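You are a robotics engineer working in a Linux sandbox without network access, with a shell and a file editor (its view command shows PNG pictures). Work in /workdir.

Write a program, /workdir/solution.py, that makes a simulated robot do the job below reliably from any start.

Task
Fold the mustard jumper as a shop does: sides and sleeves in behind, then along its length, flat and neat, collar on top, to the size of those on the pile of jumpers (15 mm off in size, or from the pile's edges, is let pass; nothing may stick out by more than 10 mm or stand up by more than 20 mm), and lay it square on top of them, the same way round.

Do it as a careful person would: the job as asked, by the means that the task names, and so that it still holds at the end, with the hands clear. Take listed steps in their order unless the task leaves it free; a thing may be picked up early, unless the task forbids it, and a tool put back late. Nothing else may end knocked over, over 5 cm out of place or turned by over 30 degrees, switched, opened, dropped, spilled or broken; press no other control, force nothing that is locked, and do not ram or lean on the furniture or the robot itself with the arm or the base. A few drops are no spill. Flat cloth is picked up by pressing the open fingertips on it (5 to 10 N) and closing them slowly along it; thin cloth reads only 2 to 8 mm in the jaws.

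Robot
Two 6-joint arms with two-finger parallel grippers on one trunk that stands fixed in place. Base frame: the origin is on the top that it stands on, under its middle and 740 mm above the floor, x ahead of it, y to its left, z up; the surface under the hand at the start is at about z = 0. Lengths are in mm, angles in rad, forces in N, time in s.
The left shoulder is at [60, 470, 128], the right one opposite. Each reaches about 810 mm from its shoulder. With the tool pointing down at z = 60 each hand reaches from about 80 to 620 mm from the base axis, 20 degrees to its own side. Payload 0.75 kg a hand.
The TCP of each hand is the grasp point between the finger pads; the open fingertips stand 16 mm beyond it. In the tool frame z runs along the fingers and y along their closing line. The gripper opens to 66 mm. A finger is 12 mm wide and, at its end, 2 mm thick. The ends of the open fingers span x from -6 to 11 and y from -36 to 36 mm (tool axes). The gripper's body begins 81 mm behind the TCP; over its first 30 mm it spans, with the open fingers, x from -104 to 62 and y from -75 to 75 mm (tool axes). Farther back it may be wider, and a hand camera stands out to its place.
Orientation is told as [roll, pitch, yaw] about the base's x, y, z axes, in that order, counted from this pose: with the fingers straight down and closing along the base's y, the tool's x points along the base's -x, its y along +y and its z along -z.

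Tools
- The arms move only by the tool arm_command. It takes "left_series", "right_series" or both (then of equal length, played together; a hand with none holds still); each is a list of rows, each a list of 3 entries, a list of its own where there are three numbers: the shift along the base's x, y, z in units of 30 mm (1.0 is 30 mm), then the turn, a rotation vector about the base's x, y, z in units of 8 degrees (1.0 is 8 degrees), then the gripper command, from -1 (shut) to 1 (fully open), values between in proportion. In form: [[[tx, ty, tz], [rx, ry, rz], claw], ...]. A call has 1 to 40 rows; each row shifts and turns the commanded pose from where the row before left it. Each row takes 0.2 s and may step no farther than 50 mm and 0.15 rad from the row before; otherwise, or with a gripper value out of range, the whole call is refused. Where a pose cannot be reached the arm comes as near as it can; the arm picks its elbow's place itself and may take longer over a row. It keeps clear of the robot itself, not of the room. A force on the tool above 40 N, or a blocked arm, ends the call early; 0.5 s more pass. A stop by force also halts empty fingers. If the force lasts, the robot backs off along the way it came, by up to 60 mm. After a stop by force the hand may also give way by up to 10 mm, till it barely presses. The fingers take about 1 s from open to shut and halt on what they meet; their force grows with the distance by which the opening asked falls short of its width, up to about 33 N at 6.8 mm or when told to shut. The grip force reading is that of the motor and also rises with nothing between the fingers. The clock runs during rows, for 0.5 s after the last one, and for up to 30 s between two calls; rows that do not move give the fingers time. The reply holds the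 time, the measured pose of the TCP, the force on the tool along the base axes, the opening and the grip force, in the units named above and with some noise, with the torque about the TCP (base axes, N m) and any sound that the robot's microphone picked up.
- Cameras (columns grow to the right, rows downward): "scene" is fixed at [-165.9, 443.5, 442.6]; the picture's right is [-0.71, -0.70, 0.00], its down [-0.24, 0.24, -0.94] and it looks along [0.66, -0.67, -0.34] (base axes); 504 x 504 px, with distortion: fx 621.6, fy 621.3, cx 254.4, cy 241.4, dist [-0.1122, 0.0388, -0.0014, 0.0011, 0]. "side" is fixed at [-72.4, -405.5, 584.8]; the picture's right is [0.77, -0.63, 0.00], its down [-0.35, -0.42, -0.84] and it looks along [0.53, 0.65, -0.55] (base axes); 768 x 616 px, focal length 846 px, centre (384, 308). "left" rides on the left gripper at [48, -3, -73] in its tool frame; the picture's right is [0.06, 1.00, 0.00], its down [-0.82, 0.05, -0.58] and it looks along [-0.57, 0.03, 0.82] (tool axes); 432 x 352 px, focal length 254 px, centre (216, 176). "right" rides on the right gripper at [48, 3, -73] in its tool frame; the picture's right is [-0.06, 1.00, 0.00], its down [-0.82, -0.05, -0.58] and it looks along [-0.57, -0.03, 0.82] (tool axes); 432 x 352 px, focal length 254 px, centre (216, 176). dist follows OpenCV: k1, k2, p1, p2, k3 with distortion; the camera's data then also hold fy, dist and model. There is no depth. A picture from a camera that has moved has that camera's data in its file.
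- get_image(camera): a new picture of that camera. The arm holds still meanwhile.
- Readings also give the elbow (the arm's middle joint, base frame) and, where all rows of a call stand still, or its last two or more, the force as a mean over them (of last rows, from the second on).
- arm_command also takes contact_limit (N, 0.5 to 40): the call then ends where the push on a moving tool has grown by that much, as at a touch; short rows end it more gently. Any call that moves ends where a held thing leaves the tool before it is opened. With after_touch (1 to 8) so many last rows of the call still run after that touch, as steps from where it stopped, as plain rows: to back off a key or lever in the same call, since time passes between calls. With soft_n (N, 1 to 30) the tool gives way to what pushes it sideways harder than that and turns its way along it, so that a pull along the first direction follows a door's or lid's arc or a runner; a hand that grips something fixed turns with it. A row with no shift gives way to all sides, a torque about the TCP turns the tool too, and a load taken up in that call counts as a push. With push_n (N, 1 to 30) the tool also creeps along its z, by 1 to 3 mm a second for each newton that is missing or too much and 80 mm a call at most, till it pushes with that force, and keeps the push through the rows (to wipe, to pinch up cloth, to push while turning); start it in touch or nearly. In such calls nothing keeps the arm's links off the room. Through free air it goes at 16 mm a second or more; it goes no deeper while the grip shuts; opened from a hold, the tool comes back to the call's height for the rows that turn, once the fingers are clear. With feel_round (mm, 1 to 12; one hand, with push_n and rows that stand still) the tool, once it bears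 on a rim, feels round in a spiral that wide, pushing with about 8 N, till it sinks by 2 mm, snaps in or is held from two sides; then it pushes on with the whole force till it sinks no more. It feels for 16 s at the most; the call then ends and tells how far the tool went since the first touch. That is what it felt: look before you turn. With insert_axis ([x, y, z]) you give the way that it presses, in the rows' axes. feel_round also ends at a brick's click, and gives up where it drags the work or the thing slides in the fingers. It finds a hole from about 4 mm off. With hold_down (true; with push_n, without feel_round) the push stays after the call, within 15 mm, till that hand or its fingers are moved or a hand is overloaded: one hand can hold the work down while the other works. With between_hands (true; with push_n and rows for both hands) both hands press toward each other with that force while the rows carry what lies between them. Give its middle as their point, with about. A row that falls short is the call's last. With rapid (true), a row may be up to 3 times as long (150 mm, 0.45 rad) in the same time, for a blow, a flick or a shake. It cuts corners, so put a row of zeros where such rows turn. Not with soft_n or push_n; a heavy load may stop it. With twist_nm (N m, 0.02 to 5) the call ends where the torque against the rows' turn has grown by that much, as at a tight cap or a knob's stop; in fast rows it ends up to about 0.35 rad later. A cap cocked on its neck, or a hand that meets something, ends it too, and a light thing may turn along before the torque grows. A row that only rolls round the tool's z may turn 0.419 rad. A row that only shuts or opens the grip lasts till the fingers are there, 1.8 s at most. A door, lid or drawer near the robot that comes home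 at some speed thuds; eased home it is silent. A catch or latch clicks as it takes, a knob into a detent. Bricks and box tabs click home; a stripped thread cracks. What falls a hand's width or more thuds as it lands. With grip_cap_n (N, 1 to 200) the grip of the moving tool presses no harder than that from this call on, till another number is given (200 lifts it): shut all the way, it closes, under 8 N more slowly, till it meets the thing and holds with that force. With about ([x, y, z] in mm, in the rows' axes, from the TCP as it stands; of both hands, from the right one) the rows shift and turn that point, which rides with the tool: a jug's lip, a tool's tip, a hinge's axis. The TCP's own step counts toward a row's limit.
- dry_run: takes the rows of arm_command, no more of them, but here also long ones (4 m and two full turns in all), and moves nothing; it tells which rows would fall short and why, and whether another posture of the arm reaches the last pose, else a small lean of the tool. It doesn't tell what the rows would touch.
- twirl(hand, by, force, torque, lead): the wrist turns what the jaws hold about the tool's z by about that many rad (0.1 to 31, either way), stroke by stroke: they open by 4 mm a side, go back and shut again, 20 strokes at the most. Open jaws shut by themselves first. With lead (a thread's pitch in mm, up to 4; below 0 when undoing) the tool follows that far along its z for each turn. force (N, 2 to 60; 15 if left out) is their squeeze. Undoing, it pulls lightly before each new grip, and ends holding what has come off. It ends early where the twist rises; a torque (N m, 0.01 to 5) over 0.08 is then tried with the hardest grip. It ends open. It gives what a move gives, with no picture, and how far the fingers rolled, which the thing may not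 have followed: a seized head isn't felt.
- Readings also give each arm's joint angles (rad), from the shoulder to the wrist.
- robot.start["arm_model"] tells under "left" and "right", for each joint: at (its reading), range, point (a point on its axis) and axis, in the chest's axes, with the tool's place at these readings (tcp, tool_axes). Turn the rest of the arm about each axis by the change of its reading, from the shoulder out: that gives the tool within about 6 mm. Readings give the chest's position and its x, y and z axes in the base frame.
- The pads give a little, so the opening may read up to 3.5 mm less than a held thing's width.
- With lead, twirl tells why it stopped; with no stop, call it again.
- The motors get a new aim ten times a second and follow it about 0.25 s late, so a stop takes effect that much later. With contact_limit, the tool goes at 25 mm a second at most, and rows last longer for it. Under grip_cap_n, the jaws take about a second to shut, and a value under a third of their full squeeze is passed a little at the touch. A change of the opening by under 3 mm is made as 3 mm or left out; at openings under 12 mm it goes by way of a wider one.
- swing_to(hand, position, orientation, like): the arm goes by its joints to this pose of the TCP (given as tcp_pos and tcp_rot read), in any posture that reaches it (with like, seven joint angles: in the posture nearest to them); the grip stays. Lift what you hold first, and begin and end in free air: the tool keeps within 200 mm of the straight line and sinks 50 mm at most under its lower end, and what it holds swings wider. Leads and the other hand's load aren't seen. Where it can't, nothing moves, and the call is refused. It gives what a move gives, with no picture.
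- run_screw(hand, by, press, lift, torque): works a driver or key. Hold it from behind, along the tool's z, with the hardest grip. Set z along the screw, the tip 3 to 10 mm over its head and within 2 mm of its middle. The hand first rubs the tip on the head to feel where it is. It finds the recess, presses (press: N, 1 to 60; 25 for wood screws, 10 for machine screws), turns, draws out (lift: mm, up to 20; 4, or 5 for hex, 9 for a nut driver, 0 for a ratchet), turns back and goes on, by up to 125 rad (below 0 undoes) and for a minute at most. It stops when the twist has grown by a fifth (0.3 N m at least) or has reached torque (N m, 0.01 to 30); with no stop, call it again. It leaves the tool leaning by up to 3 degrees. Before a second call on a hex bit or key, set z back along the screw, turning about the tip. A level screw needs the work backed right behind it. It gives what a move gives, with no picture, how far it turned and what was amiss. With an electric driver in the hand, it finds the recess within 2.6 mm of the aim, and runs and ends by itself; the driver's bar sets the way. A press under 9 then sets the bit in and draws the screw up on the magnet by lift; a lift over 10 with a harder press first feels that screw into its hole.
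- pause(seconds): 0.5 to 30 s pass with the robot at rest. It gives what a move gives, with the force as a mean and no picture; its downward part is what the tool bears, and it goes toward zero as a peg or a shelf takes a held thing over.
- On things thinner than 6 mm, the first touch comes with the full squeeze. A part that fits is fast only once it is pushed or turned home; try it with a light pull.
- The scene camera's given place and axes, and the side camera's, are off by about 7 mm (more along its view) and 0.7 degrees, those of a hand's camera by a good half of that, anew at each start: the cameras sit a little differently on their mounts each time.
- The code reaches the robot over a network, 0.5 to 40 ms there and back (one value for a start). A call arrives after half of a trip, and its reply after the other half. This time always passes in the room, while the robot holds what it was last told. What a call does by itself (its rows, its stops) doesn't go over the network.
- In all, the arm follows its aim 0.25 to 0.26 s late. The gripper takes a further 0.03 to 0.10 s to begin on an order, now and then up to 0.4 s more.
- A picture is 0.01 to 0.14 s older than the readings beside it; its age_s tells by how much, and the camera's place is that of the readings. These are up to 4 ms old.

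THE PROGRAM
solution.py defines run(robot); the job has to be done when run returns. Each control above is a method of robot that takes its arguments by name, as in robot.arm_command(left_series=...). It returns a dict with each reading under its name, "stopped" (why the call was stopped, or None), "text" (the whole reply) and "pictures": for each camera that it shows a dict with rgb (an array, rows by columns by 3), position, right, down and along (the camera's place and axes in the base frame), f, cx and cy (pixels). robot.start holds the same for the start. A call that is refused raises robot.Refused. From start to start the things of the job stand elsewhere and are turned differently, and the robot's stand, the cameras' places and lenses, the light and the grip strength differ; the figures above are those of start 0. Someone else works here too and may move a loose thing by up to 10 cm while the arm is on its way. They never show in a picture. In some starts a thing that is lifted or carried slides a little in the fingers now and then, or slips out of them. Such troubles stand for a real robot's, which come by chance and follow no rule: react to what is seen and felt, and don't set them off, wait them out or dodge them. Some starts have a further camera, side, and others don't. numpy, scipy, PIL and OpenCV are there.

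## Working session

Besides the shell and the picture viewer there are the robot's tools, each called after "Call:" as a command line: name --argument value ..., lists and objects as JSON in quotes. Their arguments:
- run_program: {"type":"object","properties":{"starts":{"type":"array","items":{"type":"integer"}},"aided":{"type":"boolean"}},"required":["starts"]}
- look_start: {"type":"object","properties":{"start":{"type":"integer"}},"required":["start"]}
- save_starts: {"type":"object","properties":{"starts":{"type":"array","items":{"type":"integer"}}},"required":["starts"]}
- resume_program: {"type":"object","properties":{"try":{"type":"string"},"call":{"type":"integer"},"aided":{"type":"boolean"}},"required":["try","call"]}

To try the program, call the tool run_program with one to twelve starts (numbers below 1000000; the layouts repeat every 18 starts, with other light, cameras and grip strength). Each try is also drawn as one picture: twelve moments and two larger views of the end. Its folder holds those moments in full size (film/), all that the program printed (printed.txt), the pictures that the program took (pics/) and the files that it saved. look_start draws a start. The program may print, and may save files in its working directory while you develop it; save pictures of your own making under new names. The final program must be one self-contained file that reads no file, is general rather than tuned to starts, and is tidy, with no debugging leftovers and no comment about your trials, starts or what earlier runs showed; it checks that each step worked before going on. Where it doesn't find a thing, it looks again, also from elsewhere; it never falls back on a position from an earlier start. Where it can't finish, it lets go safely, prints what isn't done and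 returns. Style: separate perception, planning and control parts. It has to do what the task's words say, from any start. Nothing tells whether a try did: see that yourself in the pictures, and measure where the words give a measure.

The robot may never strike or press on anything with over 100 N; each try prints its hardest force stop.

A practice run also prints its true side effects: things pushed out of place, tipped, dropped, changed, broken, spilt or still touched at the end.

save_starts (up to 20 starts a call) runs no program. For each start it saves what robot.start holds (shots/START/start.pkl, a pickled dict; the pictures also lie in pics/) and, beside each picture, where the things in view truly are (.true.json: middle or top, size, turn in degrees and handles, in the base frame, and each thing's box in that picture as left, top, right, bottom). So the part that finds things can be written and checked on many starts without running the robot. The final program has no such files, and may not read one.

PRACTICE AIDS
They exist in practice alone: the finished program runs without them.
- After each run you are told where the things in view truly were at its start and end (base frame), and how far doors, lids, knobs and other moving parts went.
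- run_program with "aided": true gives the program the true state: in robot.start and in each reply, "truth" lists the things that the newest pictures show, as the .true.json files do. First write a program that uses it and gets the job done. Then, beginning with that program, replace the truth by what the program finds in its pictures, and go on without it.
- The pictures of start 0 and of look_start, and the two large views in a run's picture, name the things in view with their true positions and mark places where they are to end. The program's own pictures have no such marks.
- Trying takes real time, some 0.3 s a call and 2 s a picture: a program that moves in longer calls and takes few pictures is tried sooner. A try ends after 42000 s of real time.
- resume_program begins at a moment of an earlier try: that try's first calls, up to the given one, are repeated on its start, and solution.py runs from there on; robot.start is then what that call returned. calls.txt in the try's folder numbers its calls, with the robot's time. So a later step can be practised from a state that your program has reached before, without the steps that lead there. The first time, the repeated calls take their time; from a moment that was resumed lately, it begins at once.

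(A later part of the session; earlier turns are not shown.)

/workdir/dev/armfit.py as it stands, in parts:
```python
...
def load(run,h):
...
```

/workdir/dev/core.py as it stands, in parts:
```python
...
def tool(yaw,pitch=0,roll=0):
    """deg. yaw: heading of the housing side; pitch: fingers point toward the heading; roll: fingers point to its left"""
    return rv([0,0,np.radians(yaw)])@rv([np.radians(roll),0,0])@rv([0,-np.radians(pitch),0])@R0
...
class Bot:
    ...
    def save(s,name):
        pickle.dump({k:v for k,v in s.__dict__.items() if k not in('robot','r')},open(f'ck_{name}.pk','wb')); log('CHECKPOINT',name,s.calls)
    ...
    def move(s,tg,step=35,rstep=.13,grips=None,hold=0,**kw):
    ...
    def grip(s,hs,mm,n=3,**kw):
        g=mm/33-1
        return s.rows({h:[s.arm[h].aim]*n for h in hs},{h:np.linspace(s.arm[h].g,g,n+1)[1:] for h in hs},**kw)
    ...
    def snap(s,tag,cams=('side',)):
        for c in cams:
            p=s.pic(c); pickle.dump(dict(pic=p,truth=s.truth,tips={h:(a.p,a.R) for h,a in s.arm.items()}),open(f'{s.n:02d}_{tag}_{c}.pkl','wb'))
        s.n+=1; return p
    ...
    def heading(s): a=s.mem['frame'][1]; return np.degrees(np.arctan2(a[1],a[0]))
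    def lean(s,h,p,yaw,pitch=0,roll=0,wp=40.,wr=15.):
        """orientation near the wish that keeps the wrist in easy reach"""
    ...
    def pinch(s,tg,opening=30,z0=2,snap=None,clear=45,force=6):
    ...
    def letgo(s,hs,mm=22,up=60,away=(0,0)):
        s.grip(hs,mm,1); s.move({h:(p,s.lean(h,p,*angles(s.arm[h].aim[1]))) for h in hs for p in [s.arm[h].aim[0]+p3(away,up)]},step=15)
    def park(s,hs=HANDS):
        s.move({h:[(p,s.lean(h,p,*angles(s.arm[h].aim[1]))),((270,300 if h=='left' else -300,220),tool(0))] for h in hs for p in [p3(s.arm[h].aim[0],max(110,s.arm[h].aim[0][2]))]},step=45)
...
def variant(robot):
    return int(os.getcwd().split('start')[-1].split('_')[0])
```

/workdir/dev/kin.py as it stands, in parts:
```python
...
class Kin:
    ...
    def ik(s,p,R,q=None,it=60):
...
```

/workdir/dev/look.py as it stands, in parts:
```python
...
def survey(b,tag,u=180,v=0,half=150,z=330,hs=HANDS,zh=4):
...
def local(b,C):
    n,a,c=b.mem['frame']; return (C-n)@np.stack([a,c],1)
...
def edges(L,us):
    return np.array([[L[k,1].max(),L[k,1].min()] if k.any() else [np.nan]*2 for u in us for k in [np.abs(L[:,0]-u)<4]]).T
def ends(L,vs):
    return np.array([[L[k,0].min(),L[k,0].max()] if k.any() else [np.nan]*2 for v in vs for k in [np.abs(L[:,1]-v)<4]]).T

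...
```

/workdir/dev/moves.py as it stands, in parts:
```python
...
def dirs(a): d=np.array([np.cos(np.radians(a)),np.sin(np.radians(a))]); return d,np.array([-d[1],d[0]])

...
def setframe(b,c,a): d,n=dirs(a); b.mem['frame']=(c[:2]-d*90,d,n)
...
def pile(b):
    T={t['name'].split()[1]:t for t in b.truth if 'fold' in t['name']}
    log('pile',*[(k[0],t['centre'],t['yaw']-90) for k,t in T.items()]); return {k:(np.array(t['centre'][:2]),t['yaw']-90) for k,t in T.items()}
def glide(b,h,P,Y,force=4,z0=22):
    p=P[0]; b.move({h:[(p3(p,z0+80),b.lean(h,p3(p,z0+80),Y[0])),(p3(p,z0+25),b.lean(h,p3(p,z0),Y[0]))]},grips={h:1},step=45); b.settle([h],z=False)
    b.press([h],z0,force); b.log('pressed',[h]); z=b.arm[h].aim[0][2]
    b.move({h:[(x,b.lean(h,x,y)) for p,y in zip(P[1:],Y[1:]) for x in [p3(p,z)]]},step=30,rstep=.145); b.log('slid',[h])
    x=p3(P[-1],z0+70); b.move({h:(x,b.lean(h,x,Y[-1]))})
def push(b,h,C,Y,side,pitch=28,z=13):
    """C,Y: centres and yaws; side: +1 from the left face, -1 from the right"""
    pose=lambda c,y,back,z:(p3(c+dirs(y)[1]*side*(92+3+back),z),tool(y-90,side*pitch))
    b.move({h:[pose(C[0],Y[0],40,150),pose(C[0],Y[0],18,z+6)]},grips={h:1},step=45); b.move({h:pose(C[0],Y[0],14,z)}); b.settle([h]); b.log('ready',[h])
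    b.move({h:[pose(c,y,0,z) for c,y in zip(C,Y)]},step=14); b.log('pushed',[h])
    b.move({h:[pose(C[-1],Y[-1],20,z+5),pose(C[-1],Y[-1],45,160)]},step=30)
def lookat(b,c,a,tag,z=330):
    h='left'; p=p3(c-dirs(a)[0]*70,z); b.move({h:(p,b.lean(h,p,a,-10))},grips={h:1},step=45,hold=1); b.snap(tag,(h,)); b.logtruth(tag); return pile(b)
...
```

View /tmp/s.png

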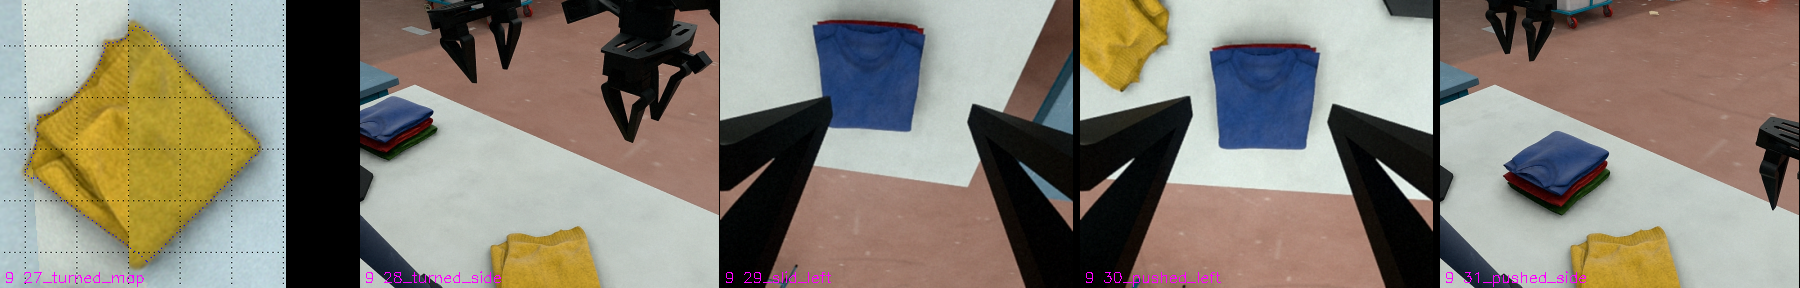

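```bash
cd /workdir; cat >> dev/moves.py <<'EOF'
def boxfit(b,C,seen,a):
    """rectangle nearest to heading a"""
    P=C[seen]; best=None
    for t in np.arange(a-44,a+45,1.):
        d,n=dirs(t); u,v=P@d,P@n; lo,hi=np.percentile(u,[4,96]); l2,h2=np.percentile(v,[4,96])
        e=np.minimum(np.min(np.abs([u-lo,u-hi,v-l2,v-h2]),0),10).mean()
        if best is None or e<best[0]: best=(e,t,d*(lo+hi)/2+n*(l2+h2)/2,hi-lo,h2-l2)
    log('box',np.round(best[1]),best[2],round(best[3]),round(best[4])); setframe(b,best[2],best[1]); return best[1:]
EOF
cat > solution.py <<'EOF'
import sys; sys.path.insert(0,'/workdir/dev')
from moves import *
def transfer(b,C,c,a):
    L=local(b,C); H=b.heading(); d,n=dirs(a); tg={}; pv={}
    for h,sg in zip(HANDS,(1,-1)):
        v=edges(L,[25])[0 if sg>0 else 1,0]-sg*20; p=b.W(ends(L,[v])[0,0]+13,v); pv[h]=v; tg[h]=(p,b.lean(h,p,H-sg*90,28,wp=5))
    b.pinch(tg,46,z0=4,snap=('side',)); half=(pv['left']-pv['right'])/2; m=(tg['left'][0]+tg['right'][0])/2; d0=p3(dirs(H)[0],0)
    mid=[(m+d0*u+UP*z,H,0) for u,z in((3,40),(18,90),(45,140),(80,185),(90,250))]+[(p3(c+d*u,z),a,r) for u,z,r in((-115,275,0),(-85,245,0),(-45,232,5),(0,205,12),(40,165,20),(65,125,25),(78,100,28))]
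    way={h:[(x,b.lean(h,x,y-sg*90,28,-sg*r,wp=10)) for p,y,r in mid for x in [p+p3(dirs(y)[1],0)*sg*half]] for h,sg in zip(HANDS,(1,-1))}
    b.move({h:w[:6] for h,w in way.items()},step=45); b.snap('hang',('side','scene')); b.move({h:w[6:9] for h,w in way.items()},step=30); b.snap('down'); b.move({h:w[9:] for h,w in way.items()},step=20); b.log('laid'); b.snap('laid')
    b.letgo(HANDS,36,60,d*15); setframe(b,c,a); C,seen=survey(b,'final',u=90,half=130,z=380,zh=90); boxfit(b,C,seen,a); b.snap('final',('side','scene')); pile(b)
def run(robot):
    st=variant(robot); T=time.time()
    b=Bot(robot,f'/workdir/runs/017_start{st}/ck_ready.pk'); b.park(['left'])
    p=np.array([198,-62.]); q=np.array([280,-50.]); t=np.linspace(0,1,10)
    glide(b,'right',p+(q-p)*t[:,None],100-65*t); b.park(['right']); setframe(b,q,0)
    C,seen=survey(b,'turned',u=90,half=130,zh=10); boxfit(b,C,seen,0); b.mem['C']=C; b.save('turned')
    transfer(b,C,*b.mem['pile']['blue']); b.save('laid'); b.park(['right'])
    c,a=b.mem['pile']['green']; t=np.linspace(0,1,12); c1=np.array([302,543.])
    push(b,'left',c+(c1-c)*t[:,None],a+(5-a)*t,-1,25); lookat(b,c1,5,'back',380); b.snap('back')
    log('real',time.time()-T)
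EOF
```

```text
(no output)
```

Call:
resume_program --try "017_start9" --call 175 --aided true

```text
start 9: the program ran to its end; ended at 282 s after 48 calls; force stops 0; side effects: none; picture: runs/018_start9/film.png
truly, at the start (base frame, mm): mustard jumper middle [317.0, 0.0, 2.0], its own corners (two of the hem, then the upper outer ends) [[418.0, 353.0, 6.0], [418.0, -353.0, 6.0], [175.0, -164.0, 1.0], [175.0, 164.0, 1.0]], the middle of its top edge [134.0, 0.0, 2.0], 100% lying open; folded blue jumper middle [299.0, 556.0, 64.0], turned 97.0 degrees; folded red jumper middle [295.0, 545.0, 38.0], turned 98.0 degrees; folded green jumper middle [302.0, 543.0, 13.0], turned 95.0 degrees
truly, at the end (base frame, mm): mustard jumper middle [338.0, 534.0, 98.0], its own corners (two of the hem, then the upper outer ends) [[315.0, 578.0, 112.0], [309.0, 499.0, 101.0], [310.0, 581.0, 85.0], [305.0, 526.0, 86.0]], the middle of its top edge [236.0, 537.0, 78.0], 20% lying open; folded blue jumper middle [294.0, 538.0, 64.0], turned 92.0 degrees; folded red jumper middle [291.0, 534.0, 38.0], turned 93.0 degrees; folded green jumper middle [298.0, 513.0, 13.0], turned 93.0 degrees
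```

```bash
cd /workdir/dev; cat ../runs/018*/log.txt | cut -c1-200; python sheet.py 018 '*' 4 1600
```

```text
pressed t 229.1 | r [198.3 -59.6  16. ] e [0.3 2.4 8.6] Fz 6.4 gap 66.0
slid t 231.4 | r [273.4 -47.6  13.6] e [-6.6  2.4  6.3] Fz 5.5 gap 66.0
  truth turned [258, -51, 14] [[211, 46, 10], [169, -111, 14], [335, -155, 8], [357, 26, 5]] 37 [352, -70, 2]
box -15.0 [275.9 -47.9] 170 179
CHECKPOINT turned 189
shut t 246.5 | l [223.1  30.   10.3] e [ 0.6 -2.9  3.3] Fz 8.5 gap 5.2 | r [189.2 -92.8  14.4] e [ 0.3  3.  10.4] Fz 10.2 gap 7.8
laid t 254.4 | l [382.3 294.5  94.6] e [-3.9 -1.2 -5.4] Fz -0.3 gap 4.9 | r [388.9 164.5 103.3] e [-6.6  1.4  3.3] Fz 3.4 gap 7.3
  truth final [356, 220, 98] [[415, 292, 85], [247, 271, 79], [247, 170, 82], [418, 139, 107]] 129 [255, 220, 78]
box -12.0 [350.3 222.4] 186 174
pile ('b', [312.0, 223.0, 64.0], 4.0) ('r', [309.0, 217.0, 38.0], 5.0) ('g', [314.0, 218.0, 13.0], 2.0)
CHECKPOINT laid 212
ready t 269.3 | l [319.5 108.6   5.9] e [-0.2  1.4 -7.1] Fz -2.0 gap 65.8
pushed t 276.7 | l [314.9 442.3  28.3] e [ 4.6 -6.  15.3] Fz 12.2 gap 65.8
  truth back [338, 534, 98] [[229, 589, 79], [226, 487, 82], [397, 451, 107], [398, 605, 85]] 129 [236, 537, 78]
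pile ('b', [294.0, 538.0, 64.0], 2.0) ('r', [291.0, 534.0, 38.0], 3.0) ('g', [298.0, 513.0, 13.0], 3.0)
real 489.03622245788574
```

View /tmp/s.png

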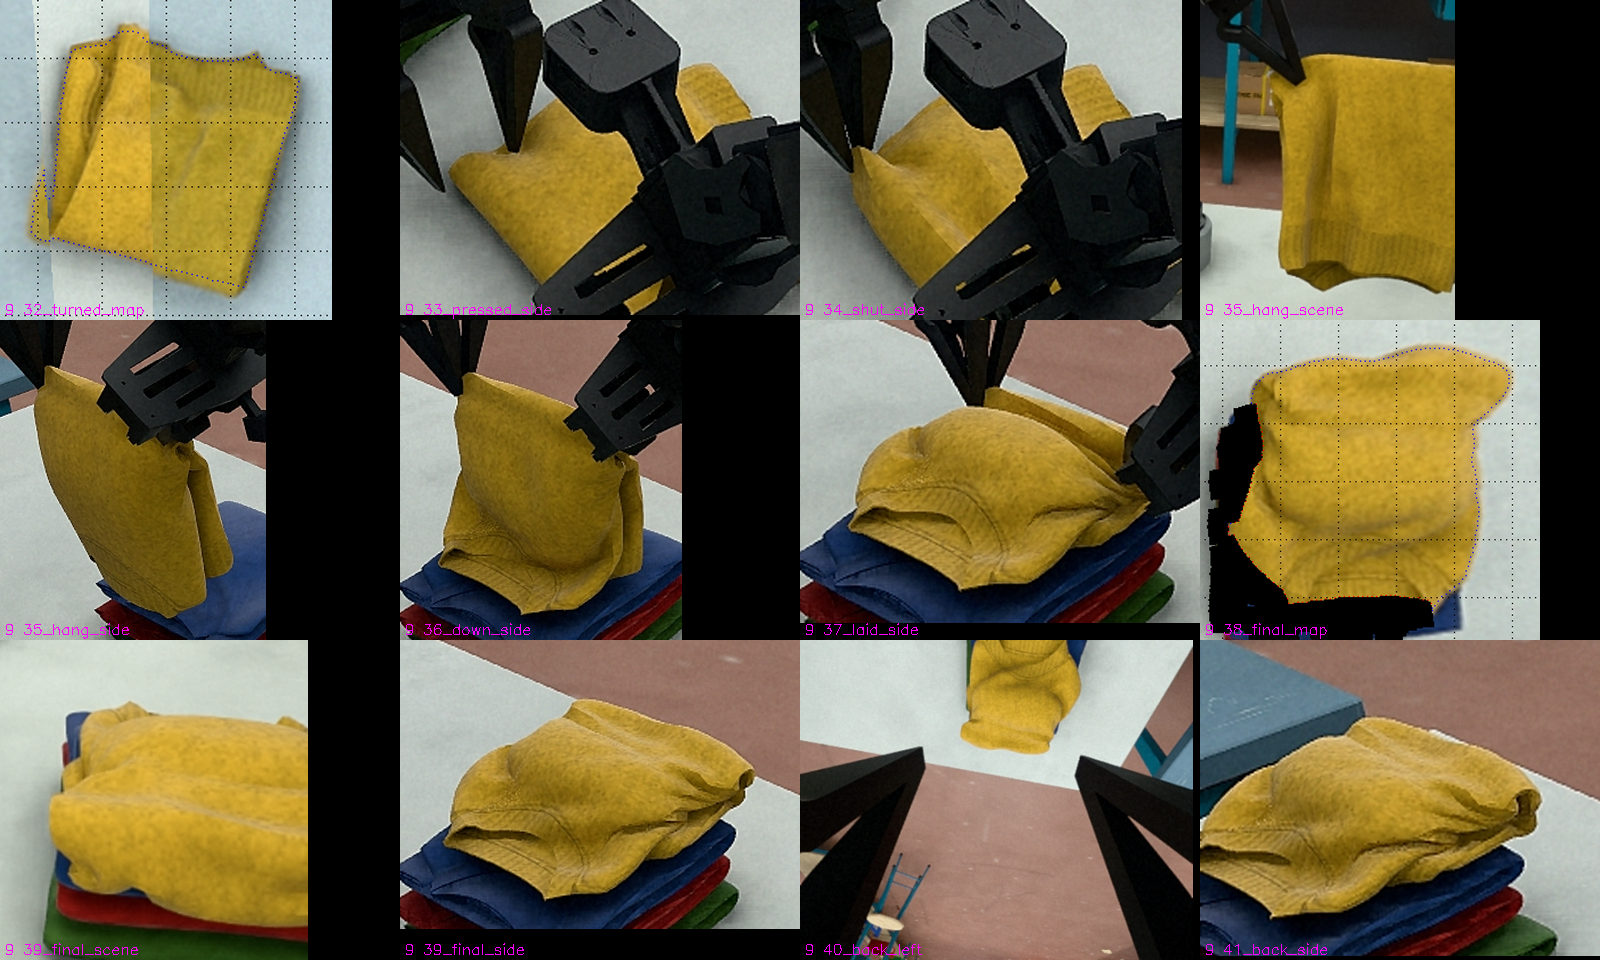

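```bash
cd /workdir; cat > solution.py <<'EOF'
import sys; sys.path.insert(0,'/workdir/dev')
from moves import *
def transfer(b,C,c,a,k):
    """k=+1: near edge, laid away from the robot"""
    L=local(b,C); H=b.heading(); d,n=dirs(a); tg={}; pv={}
    for h,sg in zip(HANDS,(1,-1)):
        v=edges(L,[90-k*60])[0 if sg>0 else 1,0]-sg*20; p=b.W(ends(L,[v])[0 if k>0 else 1,0]+k*(13 if k>0 else 20),v); pv[h]=v; tg[h]=(p,b.lean(h,p,H-sg*90,28,wp=5))
    b.pinch(tg,46 if k>0 else 56,z0=4); half=(pv['left']-pv['right'])/2; m=(tg['left'][0]+tg['right'][0])/2; d0=p3(dirs(H)[0],0)*k
    mid=[(m+d0*u+UP*z,H,0) for u,z in((3,40),(18,90),(45,140),(70,180),(80,215))]
    mid+=[(p3(c+k*d*u,z),a,r*k) for u,z,r in((-160,215,0),(-100,207,0),(-50,205,6),(0,181,14),(30,155,20),(50,128,26),(62,102,30))]
    way={h:[(x,b.lean(h,x,y-sg*90,28,-sg*r,wp=10)) for p,y,r in mid for x in [p+p3(dirs(y)[1],0)*sg*half]] for h,sg in zip(HANDS,(1,-1))}
    b.move({h:w[:6] for h,w in way.items()},step=45); b.snap('hang'); b.move({h:w[6:9] for h,w in way.items()},step=30); b.snap('down'); b.move({h:w[9:] for h,w in way.items()},step=20); b.log('laid'); b.snap('laid')
    b.grip(HANDS,30,1); b.move({h:[(A.aim[0]+p3(d,0)*k*22+UP*15,None),(A.aim[0]+p3(d,0)*k*30+UP*70,None)] for h,A in b.arm.items()},step=15)
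    setframe(b,c,a); C,seen=survey(b,'final',u=90,half=130,z=380,zh=90); boxfit(b,C,seen,a); b.snap('final',('side','scene')); pile(b)
def run(robot):
    st=variant(robot); T=time.time()
    b=Bot(robot,f'/workdir/runs/018_start{st}/ck_turned.pk')
    transfer(b,b.mem['C'],*b.mem['pile']['blue'],1); b.save('laid')
    log('real',time.time()-T)
EOF
```

```text
(no output)
```

Call:
resume_program --try "018_start9" --call 189 --aided true

```text
start 9: the program ran to its end; ended at 259 s after 20 calls; force stops 0; side effects: fj pile was pushed out of place; picture: runs/019_start9/film.png
truly, at the start (base frame, mm): mustard jumper middle [317.0, 0.0, 2.0], its own corners (two of the hem, then the upper outer ends) [[418.0, 353.0, 6.0], [418.0, -353.0, 6.0], [175.0, -164.0, 1.0], [175.0, 164.0, 1.0]], the middle of its top edge [134.0, 0.0, 2.0], 100% lying open; folded blue jumper middle [299.0, 556.0, 64.0], turned 97.0 degrees; folded red jumper middle [295.0, 545.0, 38.0], turned 98.0 degrees; folded green jumper middle [302.0, 543.0, 13.0], turned 95.0 degrees
truly, at the end (base frame, mm): mustard jumper middle [319.0, 217.0, 94.0], its own corners (two of the hem, then the upper outer ends) [[313.0, 264.0, 105.0], [297.0, 176.0, 98.0], [266.0, 264.0, 88.0], [270.0, 207.0, 87.0]], the middle of its top edge [222.0, 217.0, 78.0], 21% lying open; folded blue jumper middle [312.0, 223.0, 64.0], turned 94.0 degrees; folded red jumper middle [309.0, 217.0, 38.0], turned 95.0 degrees; folded green jumper middle [314.0, 218.0, 13.0], turned 92.0 degrees
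```

```bash
cd /workdir; sed -i "s/\['blue'\],1)/['blue'],-1)/" solution.py
```

```text
(no output)
```

Call:
resume_program --try "018_start9" --call 189 --aided true

```text
start 9: the program ran to its end; ended at 265 s after 21 calls; force stops 0; side effects: fj pile was pushed out of place; picture: runs/020_start9/film.png
truly, at the start (base frame, mm): mustard jumper middle [317.0, 0.0, 2.0], its own corners (two of the hem, then the upper outer ends) [[418.0, 353.0, 6.0], [418.0, -353.0, 6.0], [175.0, -164.0, 1.0], [175.0, 164.0, 1.0]], the middle of its top edge [134.0, 0.0, 2.0], 100% lying open; folded blue jumper middle [299.0, 556.0, 64.0], turned 97.0 degrees; folded red jumper middle [295.0, 545.0, 38.0], turned 98.0 degrees; folded green jumper middle [302.0, 543.0, 13.0], turned 95.0 degrees
truly, at the end (base frame, mm): mustard jumper middle [338.0, 231.0, 91.0], its own corners (two of the hem, then the upper outer ends) [[317.0, 276.0, 98.0], [370.0, 227.0, 130.0], [234.0, 251.0, 86.0], [442.0, 268.0, 14.0]], the middle of its top edge [321.0, 319.0, 84.0], 25% lying open; folded blue jumper middle [309.0, 216.0, 64.0], turned 86.0 degrees; folded red jumper middle [309.0, 216.0, 38.0], turned 95.0 degrees; folded green jumper middle [314.0, 216.0, 13.0], turned 93.0 degrees
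```

```bash
cd /workdir/dev; cat ../runs/019*/log.txt ../runs/020*/log.txt | cut -c1-200; Z=90 python sheet.py 019,020 '*' 6 1900
```

```text
shut t 245.8 | l [223.3  30.6  10. ] e [ 0.6 -2.8  3. ] Fz 9.0 gap 5.2 | r [189.8 -92.4  14.8] e [ 0.9  3.4 10.8] Fz 8.6 gap 7.3
laid t 253.1 | l [365.5 294.4  96.5] e [-4.7 -0.6 -5.5] Fz -0.1 gap 4.9 | r [372.  161.8 102.1] e [-7.5  0.2  0.1] Fz 2.9 gap 7.0
UNREACHABLE right [407.4 163.6 158.2] 2.9 [0.93, 1.08, 0.22, 0.52, 1.15, -0.81]
  truth final [319, 217, 94] [[388, 295, 93], [249, 313, 78], [232, 140, 85], [399, 140, 98]] 121 [222, 217, 78]
box 1.0 [311.6 217.5] 178 172
pile ('b', [312.0, 223.0, 64.0], 4.0) ('r', [309.0, 217.0, 38.0], 5.0) ('g', [314.0, 218.0, 13.0], 2.0)
CHECKPOINT laid 209
real 252.0259711742401
shut t 250.6 | l [341.7   1.4   6.4] e [ 1.  -4.5  4.7] Fz 11.1 gap 4.7 | r [ 319.4 -129.1   11.3] e [-0.2  3.3 11.2] Fz 10.5 gap 7.3
laid t 258.6 | l [249.3 288.6 102.4] e [ 3.  -0.4  0.4] Fz 2.3 gap 4.4 | r [262.3 146.4  83. ] e [  6.3  -4.  -19. ] Fz 2.3 gap 7.3
  truth final [338, 231, 91] [[466, 261, 24], [236, 310, 102], [235, 128, 79], [399, 157, 83]] 134 [321, 319, 84]
box 0.0 [334.5 227.6] 207 193
pile ('b', [309.0, 216.0, 64.0], -4.0) ('r', [309.0, 216.0, 38.0], 5.0) ('g', [314.0, 216.0, 13.0], 3.0)
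CHECKPOINT laid 210
real 314.2083230018616
```

View /tmp/s.png

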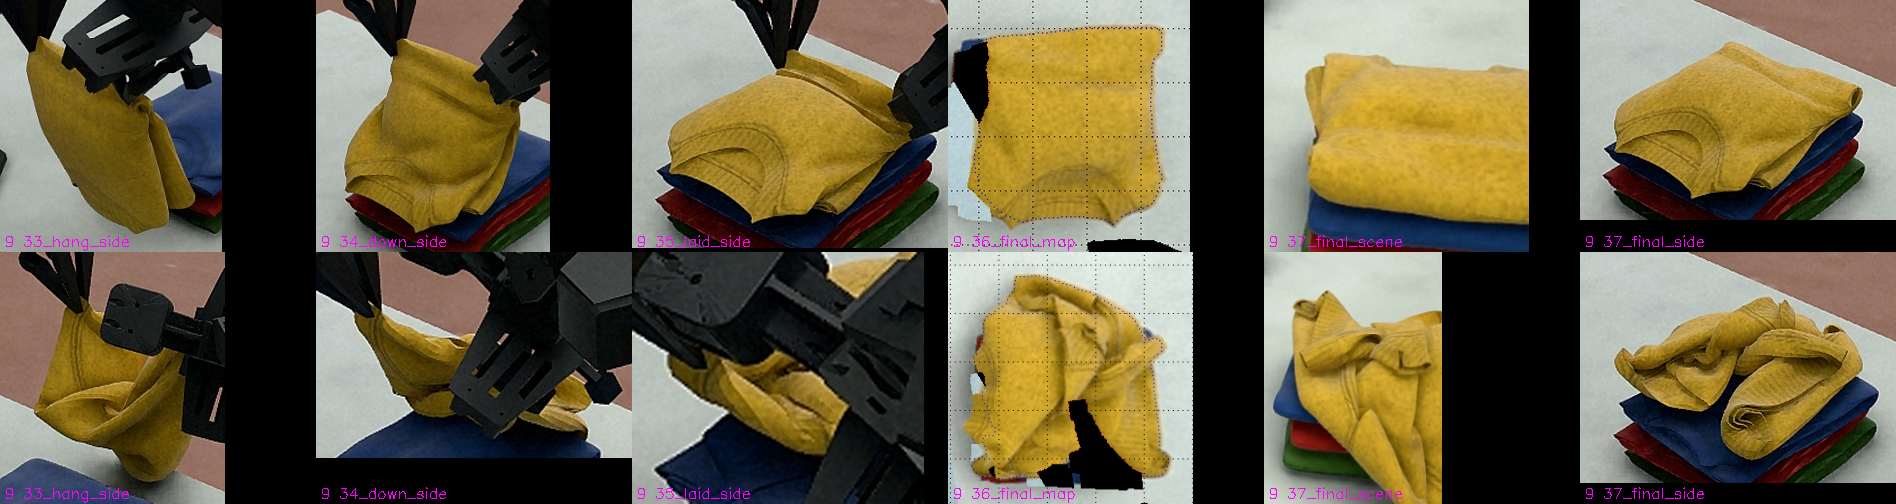

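```bash
cd /workdir; ls runs/005_start0 | tr '\n' ' ' | cut -c1-600; echo; python - <<'EOF'
import pickle,sys,numpy as np
sys.path.insert(0,'dev')
import os; os.chdir('/tmp')
from core import *
st=pickle.load(open('/workdir/shots/9/start.pkl','rb'))
print([k for k in st]); print({k:(v if k!='rgb' else v.shape) for k,v in st['pictures']['left'].items()})
K=Kin(st,'left'); np.set_printoptions(precision=2); print(K.rng.T); print(K.pt)
for pitch in(0,15,28):
  for r in (100,130,160,190,220,250):
    q,e=K.ik(np.array([60+r,470,24.]),tool(0,pitch),np.array([0,0,1.2,0,1.2,0])); print(pitch,r,q[[1,2,4]],round(e,1),end=' | ')
  print()
EOF
python - <<'EOF'
import pickle,glob,cv2,numpy as np
ims=[pickle.load(open(f,'rb'))['pic']['rgb'] for f in sorted(glob.glob('/workdir/runs/005_start0/*cal_left.pkl'))]
print(len(ims))
mx=np.max([i.max(2) for i in ims],0); m=(mx<75).astype(np.uint8)
for c in cv2.findContours(m,cv2.RETR_EXTERNAL,1)[0]:
    if cv2.contourArea(c)>300: print(cv2.approxPolyDP(c,3,True)[:,0].tolist())
fs=sorted(glob.glob('/workdir/runs/008_start9/pics/*.png'))[:16]; print([f.split('/')[-1] for f in fs])
ims=[cv2.imread(f) for f in fs if 'left' in f or 'right' in f][2:14]
cv2.imwrite('/tmp/s.png',cv2.resize(np.vstack([np.hstack(ims[0::2]),np.hstack(ims[1::2])]),None,fx=.65,fy=.65,interpolation=cv2.INTER_AREA))
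EOF
```

```text
00_cal_left.pkl 01_cal_left.pkl 02_cal_left.pkl 03_cal_left.pkl 04_cal_left.pkl 05_cal_left.pkl 06_cal_left.pkl 07_cal_left.pkl 08_cal_left.pkl 09_cal_left.pkl 10_cal_left.pkl 11_cal_left.pkl 12_cal_left.pkl 13_cal_left.pkl 14_cal_left.pkl 15_cal_left.pkl 16_cal_left.pkl 17_cal_left.pkl 18_cal_left.pkl 19_cal_left.pkl 20_cal_left.pkl 21_cal_left.pkl 22_cal_right.pkl 23_cal_right.pkl 24_cal_right.pkl 25_cal_right.pkl 26_cal_right.pkl 27_cal_right.pkl 28_cal_right.pkl 29_cal_right.pkl 30_cal_right.pkl 31_cal_right.pkl 32_cal_right.pkl 33_cal_right.pkl 34_cal_right.pkl 35_cal_right.pkl 36_cal_rig

22
[[296, 137], [292, 162], [350, 351], [431, 351], [431, 340], [408, 295], [350, 214], [353, 212], [401, 256], [431, 263], [431, 210], [413, 209], [431, 207], [431, 187]]
[[126, 126], [0, 157], [0, 239], [58, 202], [0, 266], [0, 351], [45, 351], [128, 151]]
['000_left.png', '000_right.png', '000_scene.png', '000_side.png', '002_left.png', '003_right.png', '005_left.png', '006_right.png', '009_left.png', '010_right.png', '012_left.png', '013_right.png', '016_left.png', '017_right.png', '019_left.png', '020_right.png']Traceback (most recent call last):
  File "<stdin>", line 4, in <module>
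ModuleNotFoundError: No module named 'core'
```

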